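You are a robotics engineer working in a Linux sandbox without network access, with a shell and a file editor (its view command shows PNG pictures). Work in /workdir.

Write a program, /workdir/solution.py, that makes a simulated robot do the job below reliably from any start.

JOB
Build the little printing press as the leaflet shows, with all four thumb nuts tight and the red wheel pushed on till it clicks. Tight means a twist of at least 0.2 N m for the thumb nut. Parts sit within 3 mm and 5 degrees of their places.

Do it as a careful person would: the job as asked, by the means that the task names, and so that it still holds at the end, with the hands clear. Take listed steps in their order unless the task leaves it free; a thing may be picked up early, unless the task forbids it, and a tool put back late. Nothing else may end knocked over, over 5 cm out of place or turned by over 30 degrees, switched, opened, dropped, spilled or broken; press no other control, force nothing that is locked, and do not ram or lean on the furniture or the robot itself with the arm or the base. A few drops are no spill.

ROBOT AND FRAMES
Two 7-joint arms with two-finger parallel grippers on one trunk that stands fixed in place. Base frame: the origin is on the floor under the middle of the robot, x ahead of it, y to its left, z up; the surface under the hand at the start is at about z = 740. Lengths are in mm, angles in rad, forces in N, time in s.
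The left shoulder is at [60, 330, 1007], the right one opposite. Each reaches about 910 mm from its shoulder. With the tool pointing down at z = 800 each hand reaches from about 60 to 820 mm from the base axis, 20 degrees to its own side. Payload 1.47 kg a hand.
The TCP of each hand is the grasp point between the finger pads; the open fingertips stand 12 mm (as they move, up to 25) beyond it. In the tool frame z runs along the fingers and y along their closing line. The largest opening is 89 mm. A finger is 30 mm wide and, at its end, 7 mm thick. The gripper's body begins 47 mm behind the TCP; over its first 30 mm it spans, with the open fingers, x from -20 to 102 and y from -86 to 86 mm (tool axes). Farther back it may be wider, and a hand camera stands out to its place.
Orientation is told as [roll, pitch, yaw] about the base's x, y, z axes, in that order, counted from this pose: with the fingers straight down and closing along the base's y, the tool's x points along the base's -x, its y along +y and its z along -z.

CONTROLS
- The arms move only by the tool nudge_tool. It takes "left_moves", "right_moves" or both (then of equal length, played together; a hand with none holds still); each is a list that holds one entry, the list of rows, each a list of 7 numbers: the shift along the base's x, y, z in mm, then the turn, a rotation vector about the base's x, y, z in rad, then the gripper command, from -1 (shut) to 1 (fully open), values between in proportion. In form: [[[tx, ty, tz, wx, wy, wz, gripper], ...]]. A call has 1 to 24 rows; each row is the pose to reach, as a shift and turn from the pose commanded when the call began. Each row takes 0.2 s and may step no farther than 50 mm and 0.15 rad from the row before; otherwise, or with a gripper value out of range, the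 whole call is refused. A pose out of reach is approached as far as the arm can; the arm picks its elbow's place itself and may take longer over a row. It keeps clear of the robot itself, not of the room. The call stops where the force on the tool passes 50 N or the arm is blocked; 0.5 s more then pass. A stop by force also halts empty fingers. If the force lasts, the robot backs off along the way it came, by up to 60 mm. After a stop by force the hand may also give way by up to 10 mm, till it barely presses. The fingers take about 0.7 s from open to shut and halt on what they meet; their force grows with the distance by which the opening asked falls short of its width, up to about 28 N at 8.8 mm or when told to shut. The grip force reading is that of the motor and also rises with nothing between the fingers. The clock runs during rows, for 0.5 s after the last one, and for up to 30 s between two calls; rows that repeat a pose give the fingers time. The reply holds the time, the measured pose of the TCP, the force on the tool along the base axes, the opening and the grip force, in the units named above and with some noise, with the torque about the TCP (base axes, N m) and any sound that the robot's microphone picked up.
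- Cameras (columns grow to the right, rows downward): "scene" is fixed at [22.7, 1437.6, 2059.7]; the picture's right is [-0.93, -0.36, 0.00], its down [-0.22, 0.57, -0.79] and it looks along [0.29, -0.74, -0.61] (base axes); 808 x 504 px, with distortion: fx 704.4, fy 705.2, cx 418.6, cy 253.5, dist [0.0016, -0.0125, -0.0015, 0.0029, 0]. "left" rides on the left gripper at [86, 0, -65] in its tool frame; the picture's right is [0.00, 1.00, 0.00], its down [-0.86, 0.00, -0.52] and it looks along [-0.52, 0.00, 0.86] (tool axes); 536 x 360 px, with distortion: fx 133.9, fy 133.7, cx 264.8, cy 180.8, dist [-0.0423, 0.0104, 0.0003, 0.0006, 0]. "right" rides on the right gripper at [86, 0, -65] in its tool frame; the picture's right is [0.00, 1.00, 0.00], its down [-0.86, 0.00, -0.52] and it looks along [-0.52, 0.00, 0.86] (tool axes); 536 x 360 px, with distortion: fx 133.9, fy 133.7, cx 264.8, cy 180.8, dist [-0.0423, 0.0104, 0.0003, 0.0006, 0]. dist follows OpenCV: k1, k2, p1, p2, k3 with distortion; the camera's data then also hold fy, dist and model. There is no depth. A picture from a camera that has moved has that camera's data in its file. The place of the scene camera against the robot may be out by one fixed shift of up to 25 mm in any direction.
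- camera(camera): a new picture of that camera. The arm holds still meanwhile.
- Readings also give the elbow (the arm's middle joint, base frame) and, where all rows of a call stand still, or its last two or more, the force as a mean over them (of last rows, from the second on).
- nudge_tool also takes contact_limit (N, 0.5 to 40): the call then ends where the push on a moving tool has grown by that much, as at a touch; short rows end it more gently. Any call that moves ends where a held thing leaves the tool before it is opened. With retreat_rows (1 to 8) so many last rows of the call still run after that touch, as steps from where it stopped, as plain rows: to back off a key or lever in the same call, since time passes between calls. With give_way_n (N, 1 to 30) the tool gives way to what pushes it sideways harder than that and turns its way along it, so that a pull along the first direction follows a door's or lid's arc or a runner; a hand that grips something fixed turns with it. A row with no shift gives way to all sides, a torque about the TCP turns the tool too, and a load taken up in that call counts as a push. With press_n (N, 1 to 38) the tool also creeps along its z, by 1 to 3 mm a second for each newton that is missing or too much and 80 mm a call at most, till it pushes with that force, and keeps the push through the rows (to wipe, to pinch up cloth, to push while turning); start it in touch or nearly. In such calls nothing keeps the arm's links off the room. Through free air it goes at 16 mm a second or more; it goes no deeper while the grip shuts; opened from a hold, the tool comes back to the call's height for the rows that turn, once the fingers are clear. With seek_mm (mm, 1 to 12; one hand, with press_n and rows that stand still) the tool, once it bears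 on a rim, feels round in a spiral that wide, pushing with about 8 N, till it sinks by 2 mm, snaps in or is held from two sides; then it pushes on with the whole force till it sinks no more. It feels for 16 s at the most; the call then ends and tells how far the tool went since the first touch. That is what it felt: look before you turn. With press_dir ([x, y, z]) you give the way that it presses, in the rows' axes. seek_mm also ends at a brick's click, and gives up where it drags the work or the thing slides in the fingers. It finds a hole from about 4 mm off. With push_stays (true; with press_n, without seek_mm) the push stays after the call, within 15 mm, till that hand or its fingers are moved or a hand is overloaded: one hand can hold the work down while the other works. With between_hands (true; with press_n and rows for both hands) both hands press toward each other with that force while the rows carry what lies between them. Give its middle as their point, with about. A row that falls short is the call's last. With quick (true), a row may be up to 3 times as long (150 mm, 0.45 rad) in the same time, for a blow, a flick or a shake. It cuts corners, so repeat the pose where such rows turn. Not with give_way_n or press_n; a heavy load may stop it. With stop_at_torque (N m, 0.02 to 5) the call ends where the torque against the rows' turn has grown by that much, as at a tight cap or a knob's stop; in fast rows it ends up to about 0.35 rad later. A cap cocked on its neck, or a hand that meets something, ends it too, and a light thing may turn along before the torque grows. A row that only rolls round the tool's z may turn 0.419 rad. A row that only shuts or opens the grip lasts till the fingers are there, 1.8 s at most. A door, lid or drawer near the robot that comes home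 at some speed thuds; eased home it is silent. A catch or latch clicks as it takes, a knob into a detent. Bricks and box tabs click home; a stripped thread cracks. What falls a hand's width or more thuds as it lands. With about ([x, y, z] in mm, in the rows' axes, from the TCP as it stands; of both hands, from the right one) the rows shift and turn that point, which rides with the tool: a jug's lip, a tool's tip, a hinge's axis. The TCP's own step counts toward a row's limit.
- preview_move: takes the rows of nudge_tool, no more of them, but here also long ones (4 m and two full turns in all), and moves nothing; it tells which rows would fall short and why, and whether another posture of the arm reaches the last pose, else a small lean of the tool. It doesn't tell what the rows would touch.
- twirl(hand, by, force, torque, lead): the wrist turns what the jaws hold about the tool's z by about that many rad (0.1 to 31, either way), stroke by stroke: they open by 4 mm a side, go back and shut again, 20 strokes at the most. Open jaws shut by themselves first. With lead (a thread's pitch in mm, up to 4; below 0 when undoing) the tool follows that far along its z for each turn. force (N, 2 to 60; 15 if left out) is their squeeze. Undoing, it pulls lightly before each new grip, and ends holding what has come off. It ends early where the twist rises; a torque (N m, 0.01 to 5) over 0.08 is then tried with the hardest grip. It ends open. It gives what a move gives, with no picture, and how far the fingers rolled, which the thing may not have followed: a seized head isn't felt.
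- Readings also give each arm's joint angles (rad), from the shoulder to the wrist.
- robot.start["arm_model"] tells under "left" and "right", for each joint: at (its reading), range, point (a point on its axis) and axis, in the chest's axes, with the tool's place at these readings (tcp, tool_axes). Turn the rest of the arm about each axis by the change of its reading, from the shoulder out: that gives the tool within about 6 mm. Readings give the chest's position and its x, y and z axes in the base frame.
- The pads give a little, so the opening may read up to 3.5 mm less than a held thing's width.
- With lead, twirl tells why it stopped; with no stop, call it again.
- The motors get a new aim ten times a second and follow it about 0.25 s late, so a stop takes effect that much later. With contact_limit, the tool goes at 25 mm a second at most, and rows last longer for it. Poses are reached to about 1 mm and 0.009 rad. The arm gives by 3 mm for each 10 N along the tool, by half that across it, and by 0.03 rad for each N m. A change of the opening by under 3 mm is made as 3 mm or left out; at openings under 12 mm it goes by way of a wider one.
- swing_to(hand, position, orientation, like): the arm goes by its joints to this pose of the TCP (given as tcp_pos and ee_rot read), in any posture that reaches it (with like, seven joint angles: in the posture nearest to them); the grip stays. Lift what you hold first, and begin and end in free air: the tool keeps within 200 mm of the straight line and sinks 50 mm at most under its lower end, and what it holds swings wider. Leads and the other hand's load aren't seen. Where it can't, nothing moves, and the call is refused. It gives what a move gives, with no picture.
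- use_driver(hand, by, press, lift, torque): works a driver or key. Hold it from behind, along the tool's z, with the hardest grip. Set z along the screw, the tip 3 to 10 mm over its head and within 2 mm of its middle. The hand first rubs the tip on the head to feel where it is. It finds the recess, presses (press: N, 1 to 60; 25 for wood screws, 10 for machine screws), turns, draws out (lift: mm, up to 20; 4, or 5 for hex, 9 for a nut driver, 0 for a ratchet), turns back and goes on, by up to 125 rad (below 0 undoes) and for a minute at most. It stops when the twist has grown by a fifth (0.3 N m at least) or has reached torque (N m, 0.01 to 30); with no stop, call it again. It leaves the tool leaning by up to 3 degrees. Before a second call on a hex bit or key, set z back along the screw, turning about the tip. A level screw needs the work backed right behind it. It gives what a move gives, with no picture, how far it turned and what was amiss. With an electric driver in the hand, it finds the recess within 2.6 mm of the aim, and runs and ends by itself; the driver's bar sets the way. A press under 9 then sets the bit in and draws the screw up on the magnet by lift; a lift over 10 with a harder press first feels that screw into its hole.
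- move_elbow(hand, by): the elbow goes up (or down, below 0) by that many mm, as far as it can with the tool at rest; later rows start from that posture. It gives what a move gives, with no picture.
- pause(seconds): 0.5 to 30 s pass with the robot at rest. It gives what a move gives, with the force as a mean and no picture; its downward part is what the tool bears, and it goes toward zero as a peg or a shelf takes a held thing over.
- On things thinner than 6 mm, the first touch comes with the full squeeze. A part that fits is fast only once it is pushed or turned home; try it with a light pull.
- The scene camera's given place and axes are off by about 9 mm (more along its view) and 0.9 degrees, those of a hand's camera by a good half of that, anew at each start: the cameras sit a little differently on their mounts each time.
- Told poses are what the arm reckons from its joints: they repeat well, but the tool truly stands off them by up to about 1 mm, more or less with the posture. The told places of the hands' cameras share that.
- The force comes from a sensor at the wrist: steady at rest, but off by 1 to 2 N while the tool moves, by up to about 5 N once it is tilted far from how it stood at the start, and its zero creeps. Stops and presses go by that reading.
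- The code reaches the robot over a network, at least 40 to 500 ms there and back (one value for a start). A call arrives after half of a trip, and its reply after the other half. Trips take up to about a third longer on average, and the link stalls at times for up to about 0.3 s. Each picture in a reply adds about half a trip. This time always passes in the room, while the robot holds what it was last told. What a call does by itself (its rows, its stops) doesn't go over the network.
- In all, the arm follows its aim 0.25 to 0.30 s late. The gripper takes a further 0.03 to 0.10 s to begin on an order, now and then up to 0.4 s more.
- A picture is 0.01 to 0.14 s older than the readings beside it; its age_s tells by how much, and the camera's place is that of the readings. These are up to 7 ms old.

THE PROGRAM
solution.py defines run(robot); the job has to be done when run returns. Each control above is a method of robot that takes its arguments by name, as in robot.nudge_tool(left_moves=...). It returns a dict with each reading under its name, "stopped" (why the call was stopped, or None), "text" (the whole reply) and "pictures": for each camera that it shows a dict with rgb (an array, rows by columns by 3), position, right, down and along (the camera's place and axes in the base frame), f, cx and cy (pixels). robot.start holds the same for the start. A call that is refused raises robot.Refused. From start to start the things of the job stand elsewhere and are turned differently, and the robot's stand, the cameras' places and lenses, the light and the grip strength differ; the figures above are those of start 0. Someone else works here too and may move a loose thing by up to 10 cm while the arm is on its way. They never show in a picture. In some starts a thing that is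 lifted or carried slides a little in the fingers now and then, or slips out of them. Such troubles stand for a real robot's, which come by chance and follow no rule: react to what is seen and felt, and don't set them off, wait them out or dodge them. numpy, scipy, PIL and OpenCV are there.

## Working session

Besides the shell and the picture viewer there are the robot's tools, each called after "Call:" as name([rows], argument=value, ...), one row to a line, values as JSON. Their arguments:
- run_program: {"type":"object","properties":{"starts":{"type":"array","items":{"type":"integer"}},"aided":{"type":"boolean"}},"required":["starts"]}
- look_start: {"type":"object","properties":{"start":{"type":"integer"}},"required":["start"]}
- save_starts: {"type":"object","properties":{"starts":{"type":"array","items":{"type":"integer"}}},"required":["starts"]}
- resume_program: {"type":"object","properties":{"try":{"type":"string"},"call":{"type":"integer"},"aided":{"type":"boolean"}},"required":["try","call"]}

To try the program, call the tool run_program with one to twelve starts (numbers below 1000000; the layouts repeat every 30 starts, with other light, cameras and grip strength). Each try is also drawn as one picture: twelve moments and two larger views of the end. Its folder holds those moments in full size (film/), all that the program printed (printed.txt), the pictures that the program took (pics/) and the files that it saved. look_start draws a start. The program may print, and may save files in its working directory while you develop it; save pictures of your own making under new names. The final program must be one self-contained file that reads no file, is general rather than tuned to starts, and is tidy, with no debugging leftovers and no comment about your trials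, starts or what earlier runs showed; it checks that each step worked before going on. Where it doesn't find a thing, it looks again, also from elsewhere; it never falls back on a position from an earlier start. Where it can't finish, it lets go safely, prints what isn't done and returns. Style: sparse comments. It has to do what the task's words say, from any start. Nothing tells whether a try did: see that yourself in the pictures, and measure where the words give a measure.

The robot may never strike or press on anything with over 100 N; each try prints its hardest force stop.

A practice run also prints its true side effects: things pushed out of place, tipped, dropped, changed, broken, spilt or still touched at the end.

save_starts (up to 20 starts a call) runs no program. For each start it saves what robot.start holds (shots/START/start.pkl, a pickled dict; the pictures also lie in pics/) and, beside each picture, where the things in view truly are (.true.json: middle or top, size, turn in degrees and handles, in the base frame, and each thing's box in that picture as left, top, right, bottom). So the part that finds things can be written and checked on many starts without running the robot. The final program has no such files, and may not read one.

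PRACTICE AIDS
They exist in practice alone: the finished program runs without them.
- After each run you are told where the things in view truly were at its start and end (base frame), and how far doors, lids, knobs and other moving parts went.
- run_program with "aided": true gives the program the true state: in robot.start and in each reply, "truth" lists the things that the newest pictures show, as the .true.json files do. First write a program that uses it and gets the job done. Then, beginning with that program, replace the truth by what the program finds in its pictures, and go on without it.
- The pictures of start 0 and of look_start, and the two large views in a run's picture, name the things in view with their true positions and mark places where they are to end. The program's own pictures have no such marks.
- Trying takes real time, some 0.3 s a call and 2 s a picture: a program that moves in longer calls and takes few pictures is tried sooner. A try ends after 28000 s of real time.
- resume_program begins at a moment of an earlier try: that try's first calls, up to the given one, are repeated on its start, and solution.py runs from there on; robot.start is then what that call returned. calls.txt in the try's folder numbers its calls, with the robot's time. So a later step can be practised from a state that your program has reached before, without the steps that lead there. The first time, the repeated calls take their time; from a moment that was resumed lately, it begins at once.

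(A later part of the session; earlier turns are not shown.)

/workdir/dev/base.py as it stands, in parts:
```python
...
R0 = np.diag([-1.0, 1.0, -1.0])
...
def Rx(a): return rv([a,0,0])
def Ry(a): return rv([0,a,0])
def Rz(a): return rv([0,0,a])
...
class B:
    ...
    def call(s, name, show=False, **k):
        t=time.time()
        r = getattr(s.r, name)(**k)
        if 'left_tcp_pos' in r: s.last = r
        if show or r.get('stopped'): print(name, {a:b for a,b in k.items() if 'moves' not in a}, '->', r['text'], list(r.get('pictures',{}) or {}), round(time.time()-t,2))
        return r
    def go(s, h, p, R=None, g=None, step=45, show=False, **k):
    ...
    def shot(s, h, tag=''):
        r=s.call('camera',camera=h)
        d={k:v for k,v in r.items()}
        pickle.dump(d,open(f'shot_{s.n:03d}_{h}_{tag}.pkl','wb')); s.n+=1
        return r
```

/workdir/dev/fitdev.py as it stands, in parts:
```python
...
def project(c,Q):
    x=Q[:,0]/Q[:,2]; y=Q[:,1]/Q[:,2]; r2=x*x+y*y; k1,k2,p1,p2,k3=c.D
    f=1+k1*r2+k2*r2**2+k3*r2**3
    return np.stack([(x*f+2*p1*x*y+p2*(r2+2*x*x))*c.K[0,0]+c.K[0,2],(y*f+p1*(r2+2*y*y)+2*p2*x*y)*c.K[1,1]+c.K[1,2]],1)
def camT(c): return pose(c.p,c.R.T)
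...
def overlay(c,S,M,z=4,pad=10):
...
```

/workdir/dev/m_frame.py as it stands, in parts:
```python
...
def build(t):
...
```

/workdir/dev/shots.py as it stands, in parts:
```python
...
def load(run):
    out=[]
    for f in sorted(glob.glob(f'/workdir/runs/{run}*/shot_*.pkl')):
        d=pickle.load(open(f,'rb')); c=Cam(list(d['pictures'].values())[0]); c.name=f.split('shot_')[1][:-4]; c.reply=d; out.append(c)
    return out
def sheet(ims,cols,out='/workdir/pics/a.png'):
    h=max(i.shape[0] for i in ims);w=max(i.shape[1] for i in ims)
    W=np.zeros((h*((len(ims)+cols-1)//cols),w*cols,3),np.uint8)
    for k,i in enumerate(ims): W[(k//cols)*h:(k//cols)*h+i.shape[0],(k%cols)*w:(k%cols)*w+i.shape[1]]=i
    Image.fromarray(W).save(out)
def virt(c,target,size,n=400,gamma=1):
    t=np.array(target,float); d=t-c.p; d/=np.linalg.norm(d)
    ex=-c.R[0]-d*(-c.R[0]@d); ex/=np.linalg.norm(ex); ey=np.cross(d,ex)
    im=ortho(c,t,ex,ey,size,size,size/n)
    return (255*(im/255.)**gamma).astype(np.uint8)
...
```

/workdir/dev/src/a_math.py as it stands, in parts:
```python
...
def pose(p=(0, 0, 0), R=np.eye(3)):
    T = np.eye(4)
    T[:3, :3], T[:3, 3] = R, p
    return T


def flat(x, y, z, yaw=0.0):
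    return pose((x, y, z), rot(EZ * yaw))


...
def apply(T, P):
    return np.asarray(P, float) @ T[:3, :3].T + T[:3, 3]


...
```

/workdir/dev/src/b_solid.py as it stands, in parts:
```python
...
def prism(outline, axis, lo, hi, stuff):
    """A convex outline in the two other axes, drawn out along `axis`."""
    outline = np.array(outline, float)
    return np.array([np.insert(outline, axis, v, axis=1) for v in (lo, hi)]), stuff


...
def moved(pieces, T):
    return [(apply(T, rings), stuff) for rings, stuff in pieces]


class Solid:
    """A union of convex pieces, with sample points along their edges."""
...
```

View /workdir/pics/a.png

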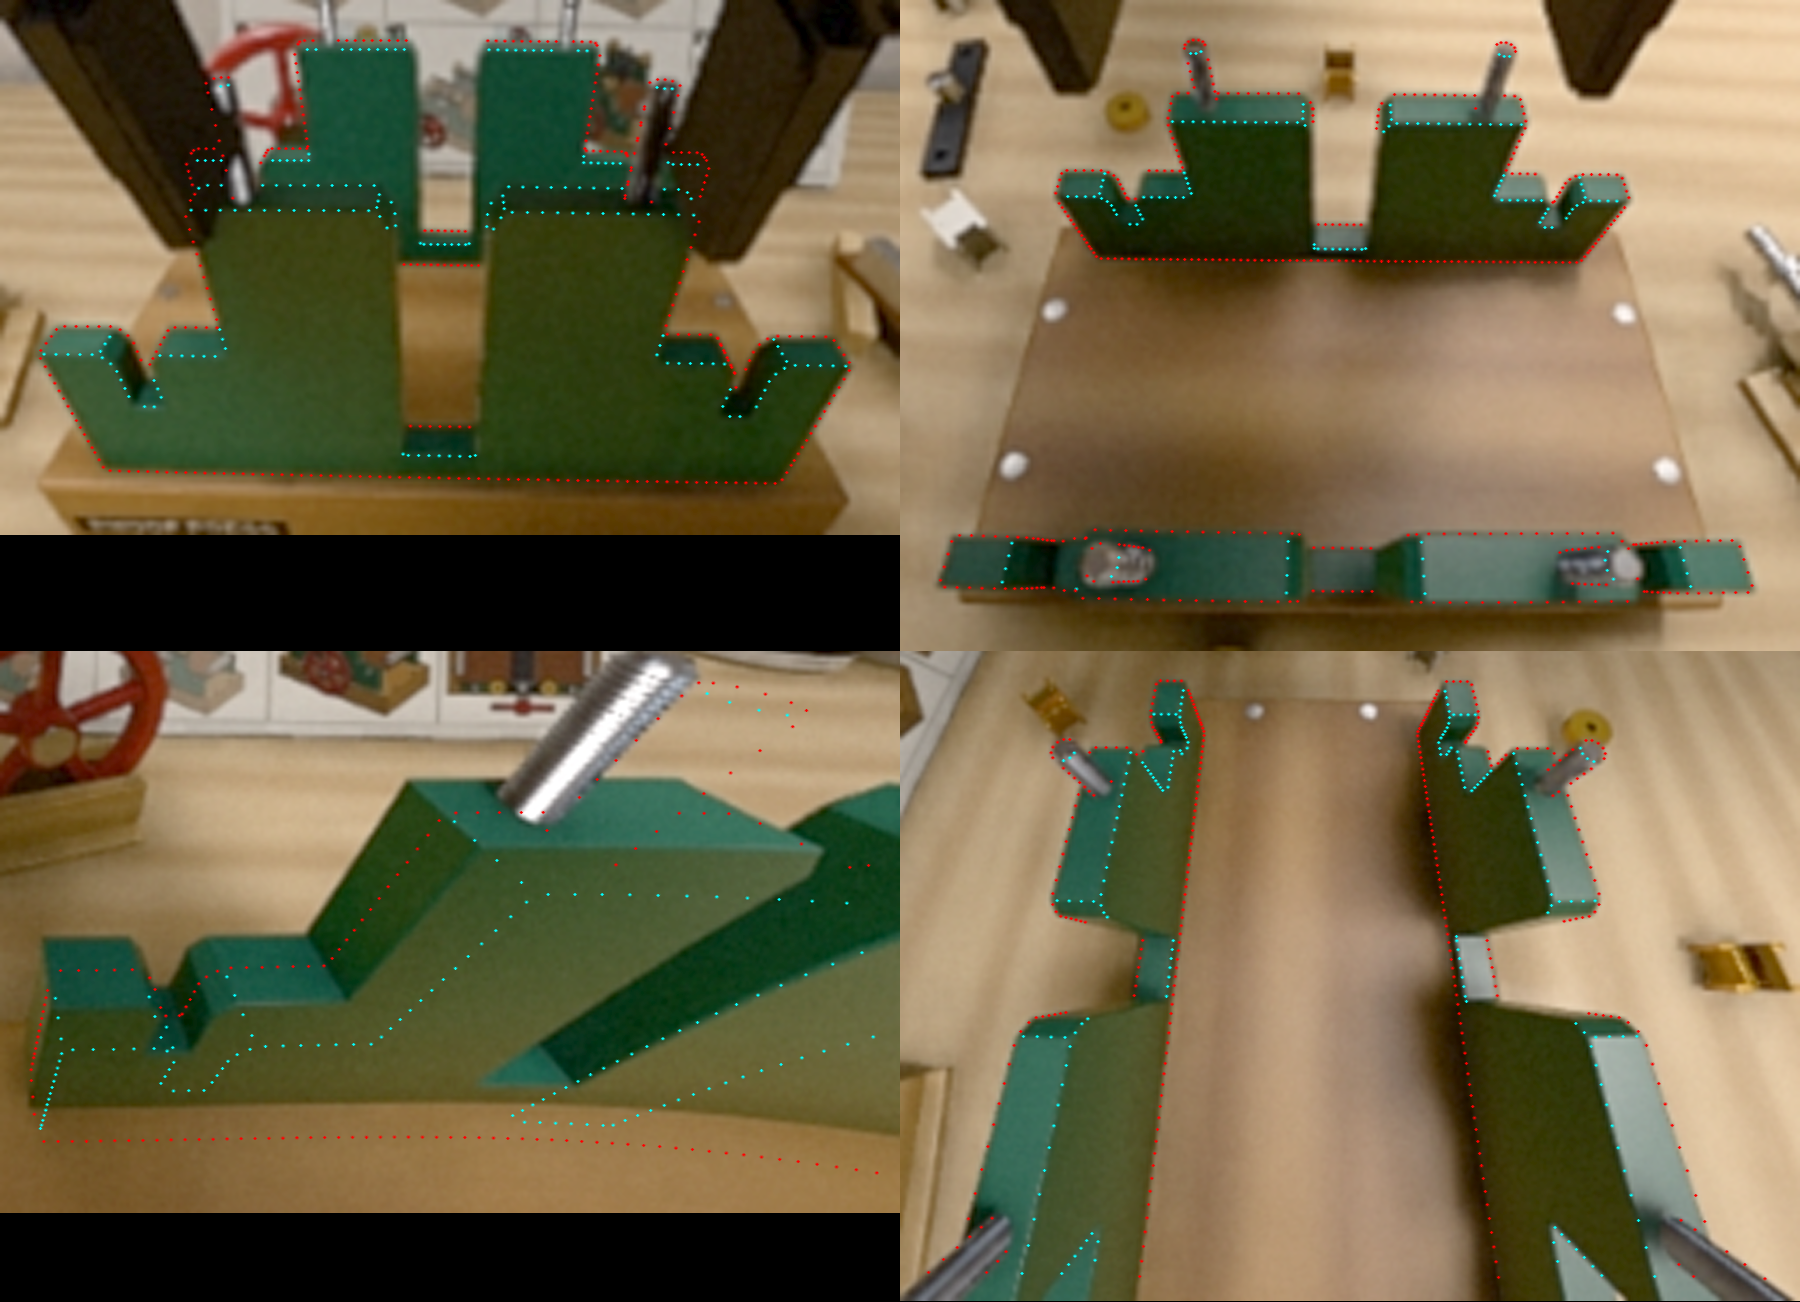

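```bash
cd /workdir/dev && cat > m_frames.py <<'EOF'
from fitdev import *
import m_frame
from scipy.optimize import minimize
P=dict(cx=60,th=6,hl=104,zs=84,tw=54,zt=124,sw=10.4,zb=47,ny=80,nw=4.4,nz=66,z0=36,ch=3,cz=5,nc=3,ncz=4,sy=42,sr=3,sz=148)
pieces=m_frame.build(list(P.values())); green=[p for p in pieces if p[1]=='green']
def sil(c,pieces,M):
    m=np.zeros(c.rgb.shape[:2],np.uint8)
    for r,_ in pieces:
        uv=project(c,apply(M,r.reshape(-1,3))); cv2.fillConvexPoly(m,cv2.convexHull(np.round(uv*16).astype(np.int32)),1,8,4)
    return m
out={}
for s in range(30):
    st=pickle.load(open(f'/workdir/shots/{s}/start.pkl','rb'))
    V=[Cam(st['pictures'][h]) for h in ('left','right')]; Ms=[];pts=[]
    for c in V:
        I=cv2.GaussianBlur(c.rgb.astype(np.float32),(0,0),0.6)+3
        m=(I[...,1]>I[...,0]*1.15)&(I[...,1]>I[...,2]*1.05)&(I[...,1]>15); m[285:]=0
        vv,uu=np.nonzero(m); Pp=c.onz(np.c_[uu,vv],815); k=(Pp[:,0]<850)&(Pp[:,0]>400)&(np.abs(Pp[:,1])<450); m[vv[~k],uu[~k]]=0; pts.append(Pp[k])
        Ms.append(np.where(m,1,np.where(c.rgb.max(2)<45,0,-0.7)))
    p=np.median(np.vstack(pts),0)
    f=lambda t:-sum((sil(c,green,inv(camT(c))@flat(t[0],t[1],740,t[2]/100))*m).sum() for c,m in zip(V,Ms))
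    best=min((minimize(f,[p[0]+dx,p[1],a],method='Nelder-Mead',options=dict(initial_simplex=np.array([p[0]+dx,p[1],a])+np.vstack([np.zeros(3),np.eye(3)*20]),xatol=1,fatol=1)) for a in (-20,20) for dx in (0,-30)),key=lambda r:r.fun)
    t=best.x; F=flat(t[0],t[1],740,t[2]/100); out[s]=[t[0],t[1],t[2]/100]
    studs=apply(F,[[60,42,0],[60,-42,0]])[:,:2]
    d=[np.linalg.norm(studs-[60,sy],axis=1).round() for sy in (330,-330)]
    print(s,t[:2].round(),round(np.degrees(t[2]/100),1),round(best.fun),'far studs L',d[0],'R',d[1])
pickle.dump(out,open('frames_coarse.pkl','wb'))
EOF
time python3 m_frames.py
```

```text
0 [654. -98.] -0.3 -1892 far studs L [759. 805.] R [709. 681.]
1 [ 650. -146.] 0.4 -2516 far studs L [781. 831.] R [688. 665.]
2 [ 653. -203.] 0.5 -1679 far studs L [816. 870.] R [674. 659.]
3 [ 658. -102.] 0.2 -1597 far studs L [765. 812.] R [711. 684.]
4 [654.   4.] -0.0 -2814 far studs L [713. 751.] R [755. 716.]
5 [ 656. -155.] -0.1 -1530 far studs L [792. 842.] R [691. 669.]
6 [ 655. -309.] 1.2 -1534 far studs L [885. 945.] R [657. 656.]
7 [ 655. -104.] 0.6 -1012 far studs L [763. 810.] R [708. 682.]
8 [ 648. -153.] -0.2 -2002 far studs L [784. 834.] R [685. 662.]
9 [656.  -6.] 0.8 -1577 far studs L [718. 758.] R [751. 715.]
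10 [ 653. -201.] 0.8 -1661 far studs L [815. 869.] R [675. 659.]
11 [ 658. -102.] -0.7 -2170 far studs L [766. 811.] R [712. 683.]
12 [ 703. -108.] -0.0 -1650 far studs L [807. 851.] R [750. 725.]
13 [656.   4.] -0.2 -2061 far studs L [715. 753.] R [756. 718.]
14 [654.  -5.] 0.5 -1991 far studs L [716. 755.] R [750. 713.]
15 [ 650. -105.] 0.4 -2553 far studs L [759. 807.] R [702. 676.]
16 [657. 102.] 2.4 -1744 far studs L [680. 711.] R [810. 767.]
17 [658. -52.] 1.4 -1344 far studs L [739. 783.] R [731. 700.]
18 [657.  -2.] -0.2 -1604 far studs L [718. 756.] R [754. 716.]
19 [706. -51.] 0.4 -1489 far studs L [782. 823.] R [775. 745.]
20 [648. -98.] 1.4 -2526 far studs L [752. 800.] R [703. 677.]
21 [ 642. -101.] 0.1 -1495 far studs L [751. 798.] R [697. 669.]
22 [656.   3.] 0.8 -1726 far studs L [715. 753.] R [756. 719.]
23 [658. -55.] -0.3 -1805 far studs L [742. 784.] R [730. 697.]
24 [ 651. -153.] 0.0 -1390 far studs L [786. 836.] R [686. 665.]
25 [653.   3.] 0.4 -2207 far studs L [712. 750.] R [753. 715.]
26 [ 661. -148.] -0.3 -2594 far studs L [793. 841.] R [698. 676.]
27 [ 652. -104.] -0.3 -2271 far studs L [761. 808.] R [705. 678.]
28 [ 658. -198.] 0.9 -1648 far studs L [817. 870.] R [680. 665.]
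29 [659. -47.] -0.0 -1678 far studs L [740. 781.] R [735. 702.]
real	0m12.303s
user	0m12.355s
sys	0m0.104s
```

```bash
cd /workdir; cat > dev/e1.py <<'EOF'
def brief(b,h,tag,p=None):
    r=b.last
    print(tag,p,r[h+'_tcp_pos'],r[h+'_ee_rot'],r[h+'_joint angles'],r[h+'_elbow'],'t',r['time_s'],[l for l in r['text'].split('\n') if not l.startswith(('left_','right_','chest','time'))])
def run(robot):
    b=B(robot); D=np.radians
    b.go('left',[330,480,1050],Rz(D(30))@R0)
    h='right'
    b.go(h,[420,-50,1080],Rz(D(-90))@R0); b.shot('scene','g')
    b.go(h,[420,-50,1080],Rz(D(-90))@Ry(-0.9)@R0); b.shot('scene','g')
    b.go(h,[420,-50,1080],Rz(D(-90))@Rx(-0.9)@R0); b.shot('scene','g')
    b.go(h,[420,-50,1080],Rz(D(-90))@Rx(0.6)@R0); b.shot('scene','g')
    b.go(h,[420,-50,1080],Ry(-0.6)@Rz(D(-90))@R0); b.shot('scene','g')
    b.go(h,[420,-50,1080],Ry(-0.6)@Rz(D(-20))@R0,g=-0.55); b.go(h,[420,-50,1080]); b.shot('scene','g');b.shot(h,'g')
    brief(b,h,'g')
    b.go(h,[500,-50,980],Rz(D(-90))@R0,g=1)
    for x in (640,660,670,675,680,685,690,700,720):
        b.go(h,[x,0,915],Rz(D(-90))@R0); brief(b,h,'st',x)
        r=b.call('nudge_tool',right_moves=[[[0,0,0,0,0,0,1]]]); brief(b,h,'  ',x)
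    b.go(h,[640,0,930],Rz(D(-90))@R0); brief(b,h,'back')
    for k,(p,yaw,tilt) in enumerate((([630,-60,930],-90,0),([640,0,930],-15,0),([630,0,930],-170,0),([600,40,930],-270,0),([640,0,930],-170,0.5))):
        b.go(h,p,Ry(-tilt)@Rz(D(yaw))@R0); brief(b,h,'cal',p); b.call('nudge_tool',right_moves=[[[0,0,0,0,0,0,1]]]); brief(b,h,'  '); b.shot(h,'cal')
    b.go(h,[500,-200,1000],Rz(D(-90))@R0)
    b.go(h,[330,-480,1050],Rz(D(-30))@R0); brief(b,h,'park')
    h='left'
    b.go(h,[560,200,980],Rz(D(30))@R0)
    for k,(p,yaw,tilt) in enumerate((([640,0,930],15,0),([630,60,930],90,0),([630,0,930],170,0),([600,-40,930],270,0),([640,0,930],170,0.5))):
        b.go(h,p,Ry(-tilt)@Rz(D(yaw))@R0); brief(b,h,'cal',p); b.call('nudge_tool',left_moves=[[[0,0,0,0,0,0,1]]]); b.shot(h,'cal')
    b.go(h,[700,220,930],Ry(-0.5)@Rz(D(180))@R0)
    b.go(h,[800,208,890],Ry(-0.6)@Rz(D(180))@R0); brief(b,h,'w'); b.shot(h,'wheel')
    b.go(h,[830,208,890],Ry(-0.6)@Rz(D(180))@R0); brief(b,h,'w'); b.shot(h,'wheel')
    b.go(h,[790,208,890],Ry(-0.5)@Rz(D(90))@R0); brief(b,h,'w'); b.shot(h,'wheel')
    b.go(h,[790,280,875],Ry(-0.5)@Rz(D(90))@R0); brief(b,h,'w'); b.shot(h,'wheel')
    b.go(h,[790,208,890],Ry(-0.5)@Rz(D(10))@R0); brief(b,h,'w'); b.shot(h,'wheel')
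    b.go(h,[800,208,880],Ry(-0.6)@Rz(D(10))@R0); brief(b,h,'w'); b.shot(h,'wheel')
    b.go(h,[760,208,900],Ry(-0.6)@Rz(D(10))@R0)
EOF
cat dev/base.py dev/e1.py > solution.py
```

```text
(no output)
```

Call:
run_program(starts=[18])

```text
start 18: the program ran to its end; ended at 98 s after 82 calls; force stops 0; side effects: none; picture: runs/007_start18/film.png
truly, at the start (base frame, mm): bronze bearing middle [606.0, -217.0, 750.0], turned -6.0 degrees; white bearing middle [454.0, -167.0, 753.0], turned 45.0 degrees; black bridge middle [793.0, -91.0, 753.0], turned -34.0 degrees; bronze bearing middle [506.0, -374.0, 750.0], turned 140.0 degrees; white bearing middle [485.0, -243.0, 753.0], turned 58.0 degrees; black bridge middle [471.0, -82.0, 753.0], turned 123.0 degrees; drive roller middle [662.0, 198.0, 766.0], turned -91.0 degrees; dark top roller middle [677.0, 273.0, 768.0], turned -91.0 degrees; orange guide roller middle [679.0, 340.0, 757.0], turned -91.0 degrees; orange guide roller middle [680.0, 390.0, 757.0], turned -91.0 degrees; brown press bed middle [750.0, -342.0, 767.0], turned 73.0 degrees; thumb nut middle [769.0, -3.0, 747.0], turned 40.0 degrees; thumb nut middle [464.0, 96.0, 747.0], turned -120.0 degrees; thumb nut middle [504.0, 417.0, 747.0], turned -116.0 degrees; red hand wheel middle [804.0, 208.0, 798.0], turned -90.0 degrees
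truly, at the end (base frame, mm): bronze bearing middle [606.0, -217.0, 750.0], turned -6.0 degrees; white bearing middle [454.0, -167.0, 753.0], turned 45.0 degrees; black bridge middle [793.0, -91.0, 753.0], turned -34.0 degrees; bronze bearing middle [506.0, -374.0, 750.0], turned 140.0 degrees; white bearing middle [485.0, -243.0, 753.0], turned 58.0 degrees; black bridge middle [471.0, -82.0, 753.0], turned 123.0 degrees; drive roller middle [662.0, 198.0, 766.0], turned -91.0 degrees; dark top roller middle [677.0, 273.0, 768.0], turned -91.0 degrees; orange guide roller middle [679.0, 340.0, 757.0], turned -91.0 degrees; orange guide roller middle [680.0, 390.0, 757.0], turned -91.0 degrees; brown press bed middle [750.0, -342.0, 767.0], turned 73.0 degrees; thumb nut middle [769.0, -3.0, 747.0], turned 40.0 degrees; thumb nut middle [464.0, 96.0, 747.0], turned -120.0 degrees; thumb nut middle [769.0, 67.0, 747.0], turned -31.0 degrees; thumb nut middle [504.0, 417.0, 747.0], turned -116.0 degrees; red hand wheel middle [804.0, 208.0, 798.0], turned -90.0 degrees
t 68.4 ["left joints allow a turn about the tool's z of: [0.524, -5.76]", 'head pan, tilt: [-0.009, 0.869]']
cal [630, 60, 930] [630.1, 60.0, 931.1] [0.0, 0.0, 1.576] [1.059, 0.82, -0.995, 1.293, 0.677, 1.374, -1.473] [213.0, 148.0, 1186.1] t 72.0 ["left joints allow a turn about the tool's z of: [1.745, -4.712]", 'head pan, tilt: [-0.009, 0.869]']
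cal [630, 0, 930] [629.7, -0.2, 929.1] [-0.001, -0.002, 2.971] [1.082, 1.004, -1.136, 1.075, 0.871, 1.515, -0.014] [223.1, 124.0, 1146.1] t 75.5 ["left joints allow a turn about the tool's z of: [3.142, -3.142]", 'head pan, tilt: [-0.009, 0.869]']
cal [600, -40, 930] [599.7, -40.1, 930.1] [0.005, 0.0, -1.571] [1.22, 1.082, -1.314, 1.105, 1.023, 1.576, 1.747] [198.9, 98.9, 1133.0] t 79.8 ["left joints allow a turn about the tool's z of: [5.061, -1.222]", 'head pan, tilt: [-0.009, 0.869]']
cal [640, 0, 930] [640.2, -0.7, 929.3] [-0.094, 0.49, 2.943] [1.539, 0.953, -1.288, 1.674, 0.923, 0.784, -0.11] [117.9, 84.0, 1164.9] t 83.9 ["left joints allow a turn about the tool's z of: [3.665, -3.316]", 'head pan, tilt: [-0.009, 0.869]']
w None [800.8, 209.1, 890.0] [-0.004, 0.6, -3.14] [0.897, 1.051, -1.056, 1.419, 1.176, 0.646, -0.412] [261.9, 150.0, 1130.1] t 87.9 ["left joints allow a turn about the tool's z of: [3.84, -3.491]", 'head pan, tilt: [-0.009, 0.869]']
w None [829.6, 207.7, 889.8] [-0.004, 0.6, -3.14] [0.794, 1.121, -1.038, 1.246, 1.143, 0.693, -0.34] [285.0, 165.2, 1110.1] t 88.8 ["left joints allow a turn about the tool's z of: [3.665, -3.316]", 'head pan, tilt: [-0.009, 0.869]']
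w None [790.7, 208.8, 890.5] [-0.494, 0.004, 1.572] [0.806, 0.949, -0.92, 1.388, 0.923, 0.703, -1.857] [268.1, 174.0, 1151.9] t 92.1 ["left joints allow a turn about the tool's z of: [2.094, -4.887]", 'head pan, tilt: [-0.009, 0.869]']
w None [789.2, 278.9, 874.6] [-0.501, 0.002, 1.567] [0.696, 0.904, -0.848, 1.466, 0.965, 0.635, -2.03] [278.0, 199.1, 1160.9] t 93.4 ["left joints allow a turn about the tool's z of: [2.094, -5.061]", 'head pan, tilt: [-0.009, 0.869]']
w None [790.7, 208.7, 889.9] [-0.096, -0.49, 0.201] [0.604, 0.791, -0.565, 1.436, 0.51, 0.548, -3.061] [272.9, 216.8, 1181.0] t 96.2 ["left joints allow a turn about the tool's z of: [0.698, -6.283]", 'head pan, tilt: [-0.009, 0.869]']
w None [800.0, 207.6, 880.9] [-0.117, -0.597, 0.211] [0.6, 0.803, -0.525, 1.496, 0.527, 0.361, -3.079] [275.1, 214.9, 1177.9] t 97.2 ["left joints allow a turn about the tool's z of: [0.873, -6.283]", 'head pan, tilt: [-0.009, 0.869]']
```

```bash
cd /workdir; cut -c1-330 runs/007*/printed.txt | grep -v '^left_\|^right_\|^chest' | sed "s/joints allow a turn about the tool's z of//" | head -70
```

```text
g None [420.4, -50.1, 1080.2] [0.234, -0.561, -0.417] [0.855, -0.393, -0.019, 2.281, -0.572, 0.906, -1.676] [19.0, -378.9, 1298.0] t 17.1 ["right : [5.76, -1.396]", 'head pan, tilt: [-0.009, 0.869]']
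st 640 [639.6, 0.5, 915.6] [-0.002, 0.003, -1.569] [0.602, 0.768, -0.145, 1.087, 0.108, 1.293, -1.105] [263.1, -199.9, 1182.0] t 22.2 ["right : [4.363, -2.094]", 'head pan, tilt: [-0.009, 0.869]']
   640 [639.5, 0.1, 914.4] [-0.002, 0.003, -1.569] [0.602, 0.768, -0.145, 1.089, 0.108, 1.29, -1.105] [263.1, -199.9, 1182.0] t 23.8 ["right : [4.363, -2.094]", 'head pan, tilt: [-0.009, 0.869]']
st 660 [659.8, -0.1, 913.9] [-0.004, 0.003, -1.571] [0.569, 0.874, -0.138, 0.906, 0.112, 1.368, -1.115] [281.0, -197.2, 1155.0] t 24.7 ["right : [4.363, -2.094]", 'head pan, tilt: [-0.009, 0.869]']
   660 [659.7, -0.4, 914.9] [-0.002, 0.003, -1.569] [0.569, 0.871, -0.138, 0.911, 0.112, 1.365, -1.115] [281.0, -197.2, 1155.9] t 25.6 ["right : [4.363, -2.094]", 'head pan, tilt: [-0.009, 0.869]']
st 670 [670.1, 0.1, 915.1] [0.007, -0.005, -1.571] [0.559, 0.935, -0.14, 0.798, 0.106, 1.41, -1.114] [289.9, -194.9, 1139.2] t 26.5 ["right : [4.363, -2.094]", 'head pan, tilt: [-0.009, 0.869]']
   670 [669.9, 0.2, 915.3] [0.007, -0.005, -1.571] [0.559, 0.934, -0.14, 0.799, 0.106, 1.41, -1.114] [289.9, -194.9, 1139.2] t 27.3 ["right : [4.363, -2.094]", 'head pan, tilt: [-0.009, 0.869]']
st 675 [675.5, 0.5, 915.0] [-0.002, 0.005, -1.569] [0.541, 0.986, -0.131, 0.705, 0.115, 1.454, -1.117] [298.0, -195.0, 1125.1] t 28.2 ["right : [4.363, -2.094]", 'head pan, tilt: [-0.009, 0.869]']
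   675 [675.7, 0.1, 914.6] [-0.002, 0.003, -1.569] [0.541, 0.986, -0.131, 0.707, 0.115, 1.452, -1.117] [298.0, -195.0, 1125.1] t 29.0 ["right : [4.363, -2.094]", 'head pan, tilt: [-0.009, 0.869]']
st 680 [679.5, 0.6, 916.0] [-0.002, -0.004, -1.569] [0.532, 1.051, -0.131, 0.586, 0.11, 1.511, -1.114] [305.0, -194.0, 1108.1] t 30.1 ["right : [4.189, -2.094]", 'head pan, tilt: [-0.009, 0.869]']
   680 [679.5, 0.3, 914.9] [-0.002, -0.005, -1.569] [0.532, 1.051, -0.131, 0.59, 0.11, 1.51, -1.112] [305.0, -193.9, 1106.9] t 30.9 ["right : [4.189, -2.094]", 'head pan, tilt: [-0.009, 0.869]']
st 685 [685.3, -0.5, 914.9] [0.002, 0.005, -1.569] [0.511, 1.133, -0.127, 0.44, 0.119, 1.569, -1.114] [314.0, -195.0, 1084.1] t 31.8 ["right : [4.189, -1.92]", 'head pan, tilt: [-0.009, 0.869]']
   685 [685.2, -0.7, 914.9] [0.0, 0.005, -1.569] [0.511, 1.131, -0.127, 0.442, 0.119, 1.569, -1.114] [314.0, -195.0, 1084.1] t 32.6 ["right : [4.189, -1.92]", 'head pan, tilt: [-0.009, 0.869]']
st 690 [685.2, -0.7, 914.9] [0.0, 0.005, -1.569] [0.511, 1.131, -0.127, 0.442, 0.119, 1.569, -1.114] [314.0, -195.0, 1084.1] t 33.4 ['right hand out of reach, approached as far as the arm can: row 1 (row 1: the arm is stretched; short by 5.0 mm and 0.0 rad)', "right : [4.189, -1.92]", 'he
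   690 [685.2, -0.7, 914.8] [0.0, 0.005, -1.569] [0.511, 1.131, -0.127, 0.442, 0.119, 1.569, -1.114] [314.0, -195.0, 1084.1] t 34.2 ["right : [4.189, -1.92]", 'head pan, tilt: [-0.009, 0.869]']
st 700 [685.2, -0.7, 914.8] [0.0, 0.005, -1.569] [0.511, 1.131, -0.127, 0.442, 0.119, 1.569, -1.114] [314.0, -195.0, 1084.1] t 35.0 ['right hand out of reach, approached as far as the arm can: row 1 (row 1: the arm is stretched; short by 15.0 mm and 0.0 rad)', "right : [4.189, -1.92]", 'h
   700 [685.2, -0.7, 914.9] [0.0, 0.005, -1.569] [0.511, 1.131, -0.127, 0.442, 0.119, 1.569, -1.114] [314.0, -195.0, 1084.1] t 35.9 ["right : [4.189, -1.92]", 'head pan, tilt: [-0.009, 0.869]']
st 720 [685.8, -1.0, 915.0] [0.002, 0.007, -1.569] [0.508, 1.145, -0.124, 0.415, 0.119, 1.58, -1.114] [314.9, -195.0, 1079.9] t 36.8 ['right hand out of reach, approached as far as the arm can: row 1 (row 1: the arm is stretched; short by 34.0 mm and 0.0 rad)', "right : [4.189, -1.92]", '
   720 [685.7, -1.0, 914.6] [0.0, 0.005, -1.569] [0.508, 1.147, -0.124, 0.415, 0.119, 1.58, -1.114] [314.9, -195.0, 1079.9] t 37.6 ["right : [4.189, -1.92]", 'head pan, tilt: [-0.009, 0.869]']
back None [640.3, -0.0, 930.0] [0.005, 0.003, -1.573] [0.541, 0.756, -0.042, 1.061, 0.03, 1.319, -1.065] [266.1, -209.1, 1184.0] t 38.8 ["right : [4.363, -2.094]", 'head pan, tilt: [-0.009, 0.869]']
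cal [630, -60, 930] [629.7, -60.1, 929.9] [-0.002, -0.002, -1.572] [0.478, 0.592, -0.049, 1.328, 0.03, 1.225, -1.143] [245.0, -237.0, 1221.1] t 40.0 ["right : [4.538, -2.094]", 'head pan, tilt: [-0.009, 0.869]']
   None [629.8, -60.0, 930.0] [-0.004, -0.002, -1.572] [0.478, 0.593, -0.049, 1.325, 0.028, 1.229, -1.143] [245.0, -237.0, 1221.1] t 40.8 ["right : [4.538, -2.094]", 'head pan, tilt: [-0.009, 0.869]']
cal [640, 0, 930] [640.4, -0.4, 929.5] [0.002, -0.004, -0.264] [0.403, 0.766, 0.201, 1.058, -0.145, 1.328, -2.295] [277.0, -226.0, 1183.2] t 43.7 ["right : [5.76, -0.873]", 'head pan, tilt: [-0.009, 0.869]']
   None [640.2, -0.1, 929.9] [0.002, -0.005, -0.265] [0.403, 0.763, 0.201, 1.059, -0.145, 1.326, -2.293] [276.0, -226.1, 1182.9] t 44.5 ["right : [5.76, -0.873]", 'head pan, tilt: [-0.009, 0.869]']
cal [630, 0, 930] [630.2, -0.1, 930.1] [-0.005, 0.004, -2.969] [0.679, 0.723, -0.257, 1.134, 0.178, 1.299, 0.264] [249.0, -194.9, 1193.0] t 49.2 ["right : [2.967, -3.491]", 'head pan, tilt: [-0.009, 0.869]']
   None [630.3, -0.3, 930.2] [-0.005, 0.003, -2.965] [0.679, 0.723, -0.255, 1.134, 0.178, 1.299, 0.262] [249.0, -194.9, 1193.0] t 50.0 ["right : [2.967, -3.491]", 'head pan, tilt: [-0.009, 0.869]']
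cal [600, 40, 930] [598.9, 40.7, 930.3] [0.002, 0.0, 1.569] [0.934, 0.761, -0.557, 1.147, 0.386, 1.333, 1.988] [222.1, -158.0, 1188.0] t 53.5 ["right : [1.222, -5.411]", 'head pan, tilt: [-0.009, 0.869]']
   None [599.2, 40.2, 930.0] [0.002, 0.0, 1.571] [0.934, 0.761, -0.557, 1.148, 0.386, 1.332, 1.986] [222.1, -158.0, 1188.0] t 54.3 ["right : [1.222, -5.411]", 'head pan, tilt: [-0.009, 0.869]']
cal [640, 0, 930] [639.9, 0.5, 930.0] [0.098, 0.49, -2.943] [0.956, 0.476, -0.445, 1.733, -0.145, 0.559, 0.531] [180.0, -198.9, 1246.0] t 57.6 ["right : [3.142, -4.014]", 'head pan, tilt: [-0.009, 0.869]']
   None [640.2, 0.1, 930.0] [0.098, 0.49, -2.943] [0.956, 0.476, -0.445, 1.733, -0.145, 0.559, 0.531] [180.0, -198.9, 1246.0] t 58.5 ["right : [3.142, -4.014]", 'head pan, tilt: [-0.009, 0.869]']
park None [331.2, -479.5, 1050.6] [0.004, -0.002, -0.522] [0.476, -0.817, -0.667, 2.3, -0.466, 1.539, -2.623] [-90.0, -444.0, 1238.2] t 64.4 ["right : [6.283, -1.396]", 'head pan, tilt: [-0.009, 0.869]']
cal [640, 0, 930] [640.7, -0.2, 931.2] [-0.003, 0.0, 0.265] [0.899, 0.874, -0.735, 1.025, 0.55, 1.414, -2.597] [243.3, 157.1, 1165.2] t 68.4 ["left : [0.524, -5.76]", 'head pan, tilt: [-0.009, 0.869]']
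cal [630, 60, 930] [630.1, 60.0, 931.1] [0.0, 0.0, 1.576] [1.059, 0.82, -0.995, 1.293, 0.677, 1.374, -1.473] [213.0, 148.0, 1186.1] t 72.0 ["left : [1.745, -4.712]", 'head pan, tilt: [-0.009, 0.869]']
cal [630, 0, 930] [629.7, -0.2, 929.1] [-0.001, -0.002, 2.971] [1.082, 1.004, -1.136, 1.075, 0.871, 1.515, -0.014] [223.1, 124.0, 1146.1] t 75.5 ["left : [3.142, -3.142]", 'head pan, tilt: [-0.009, 0.869]']
cal [600, -40, 930] [599.7, -40.1, 930.1] [0.005, 0.0, -1.571] [1.22, 1.082, -1.314, 1.105, 1.023, 1.576, 1.747] [198.9, 98.9, 1133.0] t 79.8 ["left : [5.061, -1.222]", 'head pan, tilt: [-0.009, 0.869]']
cal [640, 0, 930] [640.2, -0.7, 929.3] [-0.094, 0.49, 2.943] [1.539, 0.953, -1.288, 1.674, 0.923, 0.784, -0.11] [117.9, 84.0, 1164.9] t 83.9 ["left : [3.665, -3.316]", 'head pan, tilt: [-0.009, 0.869]']
w None [800.8, 209.1, 890.0] [-0.004, 0.6, -3.14] [0.897, 1.051, -1.056, 1.419, 1.176, 0.646, -0.412] [261.9, 150.0, 1130.1] t 87.9 ["left : [3.84, -3.491]", 'head pan, tilt: [-0.009, 0.869]']
w None [829.6, 207.7, 889.8] [-0.004, 0.6, -3.14] [0.794, 1.121, -1.038, 1.246, 1.143, 0.693, -0.34] [285.0, 165.2, 1110.1] t 88.8 ["left : [3.665, -3.316]", 'head pan, tilt: [-0.009, 0.869]']
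w None [790.7, 208.8, 890.5] [-0.494, 0.004, 1.572] [0.806, 0.949, -0.92, 1.388, 0.923, 0.703, -1.857] [268.1, 174.0, 1151.9] t 92.1 ["left : [2.094, -4.887]", 'head pan, tilt: [-0.009, 0.869]']
w None [789.2, 278.9, 874.6] [-0.501, 0.002, 1.567] [0.696, 0.904, -0.848, 1.466, 0.965, 0.635, -2.03] [278.0, 199.1, 1160.9] t 93.4 ["left : [2.094, -5.061]", 'head pan, tilt: [-0.009, 0.869]']
w None [790.7, 208.7, 889.9] [-0.096, -0.49, 0.201] [0.604, 0.791, -0.565, 1.436, 0.51, 0.548, -3.061] [272.9, 216.8, 1181.0] t 96.2 ["left : [0.698, -6.283]", 'head pan, tilt: [-0.009, 0.869]']
w None [800.0, 207.6, 880.9] [-0.117, -0.597, 0.211] [0.6, 0.803, -0.525, 1.496, 0.527, 0.361, -3.079] [275.1, 214.9, 1177.9] t 97.2 ["left : [0.873, -6.283]", 'head pan, tilt: [-0.009, 0.869]']
```

```bash
cd /workdir/dev && cat > m_grip.py <<'EOF'
from fitdev import *
S=load('007')
def hand_pieces(gap):
    y=gap/2; k=y-9.0; z=np.sqrt(55**2-k*k)-42.04; out=[]
    for s in (-1,1):
        f=lambda o:np.array(o)*[s,1]
        out.append(prism(f([(y,12+z),(y+7,12+z),(y+12,-26+z),(y,-26+z)]),0,-15,15,'dark'))
        out.append(prism(f([(y+3,-24+z),(y+17,-24+z),(y+33,-46+z),(y+30,-57+z),(y+3,-38+z)]),0,-15,15,'dark'))
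        out.append(prism(f([(y+32,-44+z),(y+33,-54+z),(42,-97),(14,-80),(y+5,-30+z)]),0,-15,15,'dark'))
    ring=lambda a,b,z:np.array([(a,b*.6,z),(a*.6,b,z),(-a*.6,b,z),(-a,b*.6,z),(-a,-b*.6,z),(-a*.6,-b,z),(a*.6,-b,z),(a,-b*.6,z)])
    out.append((np.array([ring(19,19*1.3,-47),ring(38,38*1.3,-110)]),'white'))
    out.append(rod(42,2,-180,-110,'white',sides=8)); out.append(rod(50,2,-295,-180,'white',sides=8))
    cam=pose((86,0,-65),rot(EY*-np.arctan2(.52,.86)))
    out+=moved([box((-13,13),(-13,13),(-24,0),'dark')],cam)
    out.append(prism([(86,-80),(96,-76),(40,-150),(30,-140)],1,-6,6,'dark'))
    return out
if __name__=='__main__':
  D=np.radians; Rx=lambda a:rot(EX*a);Ry=lambda a:rot(EY*a);Rz=lambda a:rot(EZ*a)
  Rs=[Rz(D(-90)),Rz(D(-90))@Ry(-0.9),Rz(D(-90))@Rx(-0.9),Rz(D(-90))@Rx(0.6),Ry(-0.6)@Rz(D(-90)),Ry(-0.6)@Rz(D(-20))]
  ims=[]
  for k,R in enumerate(Rs):
    c=S[k]; So=Solid(hand_pieces(88.7 if k<5 else 20),4)
    ims.append(overlay(c,So,inv(camT(c))@pose((420,-50,1080),R@DOWN),620,20)[::-1,::-1])
  sheet(ims,3)
  T=[804,208,798]
  sheet([virt(c,T,135,520,0.7) for c in S if 'wheel' in c.name],3,'/workdir/pics/b.png')
EOF
python3 m_grip.py
```

```text
(no output)
```

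View /workdir/pics/a.png

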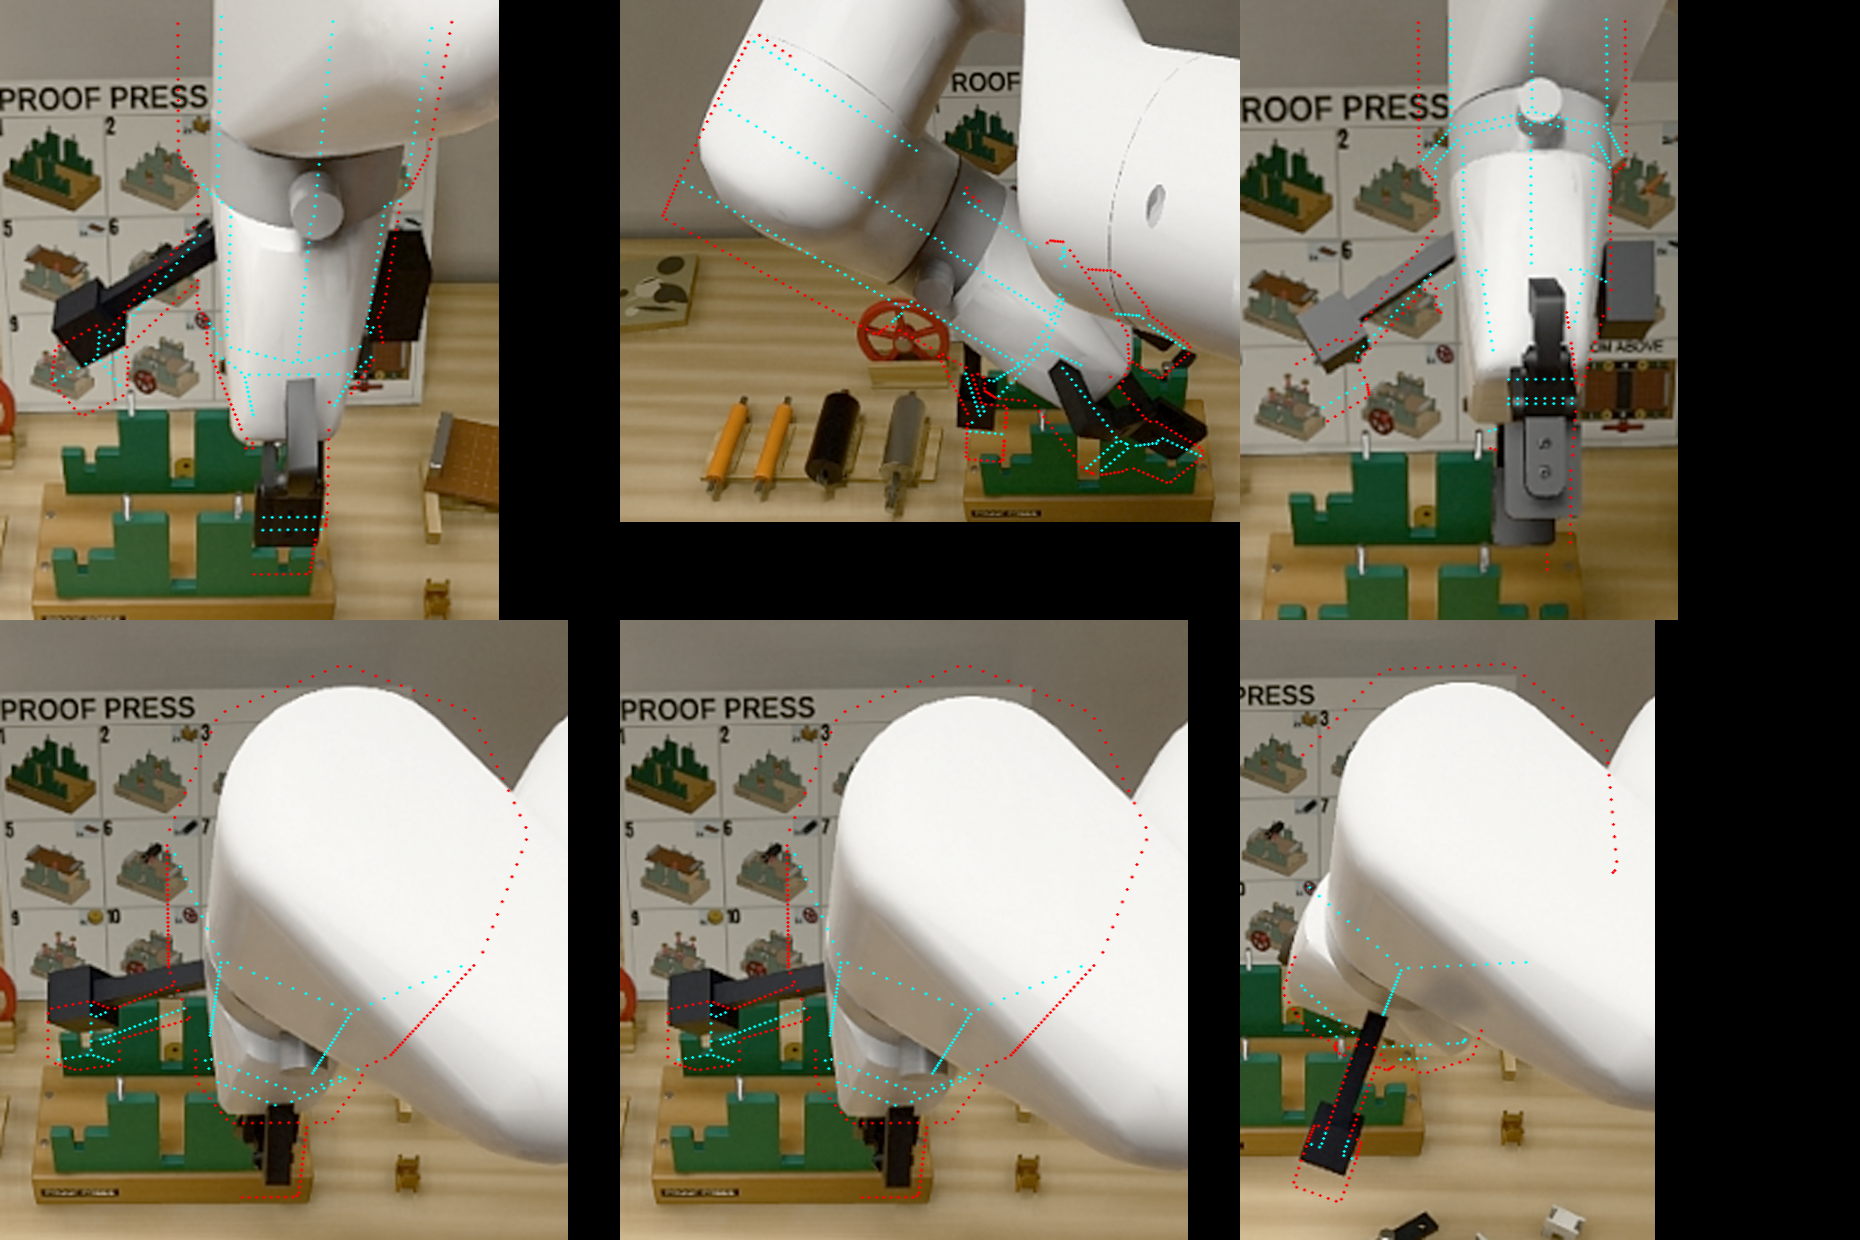

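View /workdir/pics/b.png

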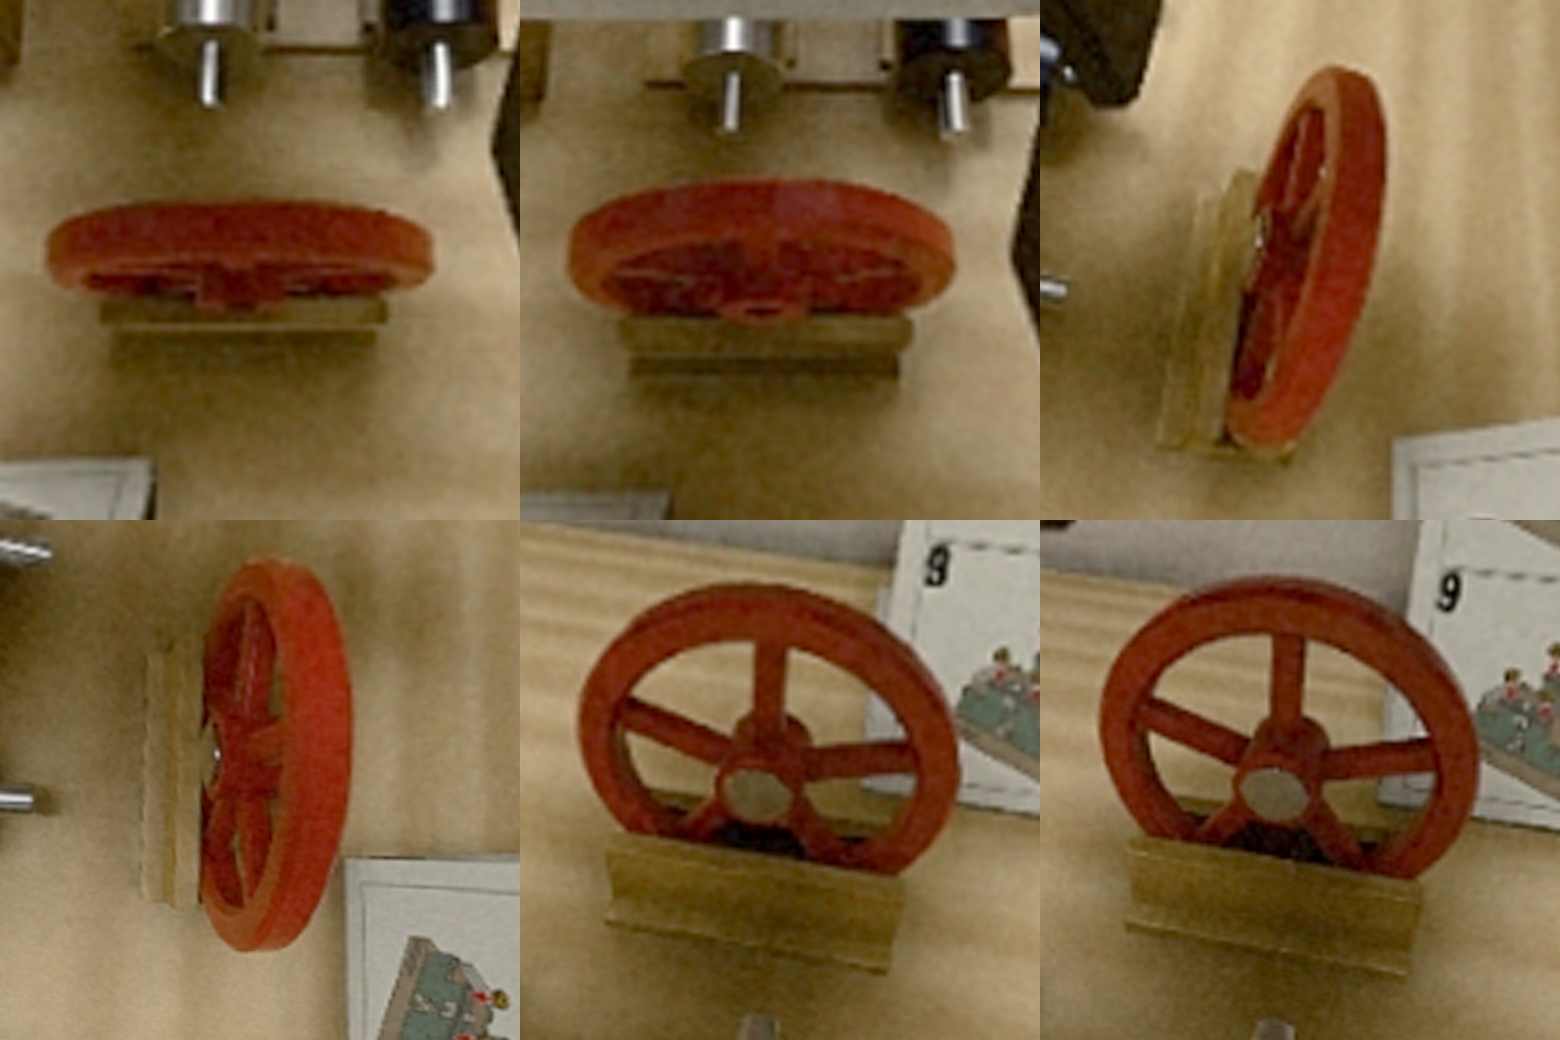

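```bash
cd /workdir; cat > dev/e1.py <<'EOF'
def run(robot):
    b=B(robot); D=np.radians
    b.go('right',[330,-480,1050],Rz(D(-30))@R0)
    h='left'
    b.go(h,[450,200,1080],Rz(D(50))@R0)
    for yaw,g in ((50,1),(50,-0.5),(140,-0.5),(140,1),(230,-0.5),(320,-0.5)):
        b.go(h,[560,230,1080],Ry(-1.2)@Rz(D(yaw))@R0,g=g); b.go(h,[560,230,1080]); 
        r=b.last; pickle.dump(r,open(f'read_{b.n}.pkl','wb')); b.shot('scene','g'); b.shot(h,'g')
    b.go(h,[500,150,950],Rz(D(100))@R0,g=0.2)
    for h in ('left',):
        cum=np.zeros(6)
        for d in [[0]*6,[0]*6]+[[.3,0,0,0,0,0]]*4+[[0,-.5,0,0,0,0]]*3+[[0,0,-2,0,0,0]]*4+[[0,0,0,.003,0,0]]*3+[[0,0,-30,0,0,0],[0]*6,[0,0,30,0,0,0]]:
            r=b.call('nudge_tool',left_moves=[[list(d)+[0.2]]]); cum+=d
            if not cum.any(): p0=np.array(r['left_tcp_pos'])
            print(cum.round(3),(np.array(r['left_tcp_pos'])-p0-cum[:3]).round(1),r['left_ee_rot'],r['left_force'],r['left_finger_gap'])
    for g in (0,-0.5,-0.8,-1):
        r=b.call('nudge_tool',left_moves=[[[0]*6+[g]]]); print(g,r['left_finger_gap'],r['left_gripper_force'],r['time_s'])
    print(r['text']); print([k for k in r])
    print(robot.move_elbow(hand='left',by=60)['text'])
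    print(robot.pause(seconds=0.5)['text'])
EOF
cat dev/base.py dev/e1.py > solution.py
```

```text
(no output)
```

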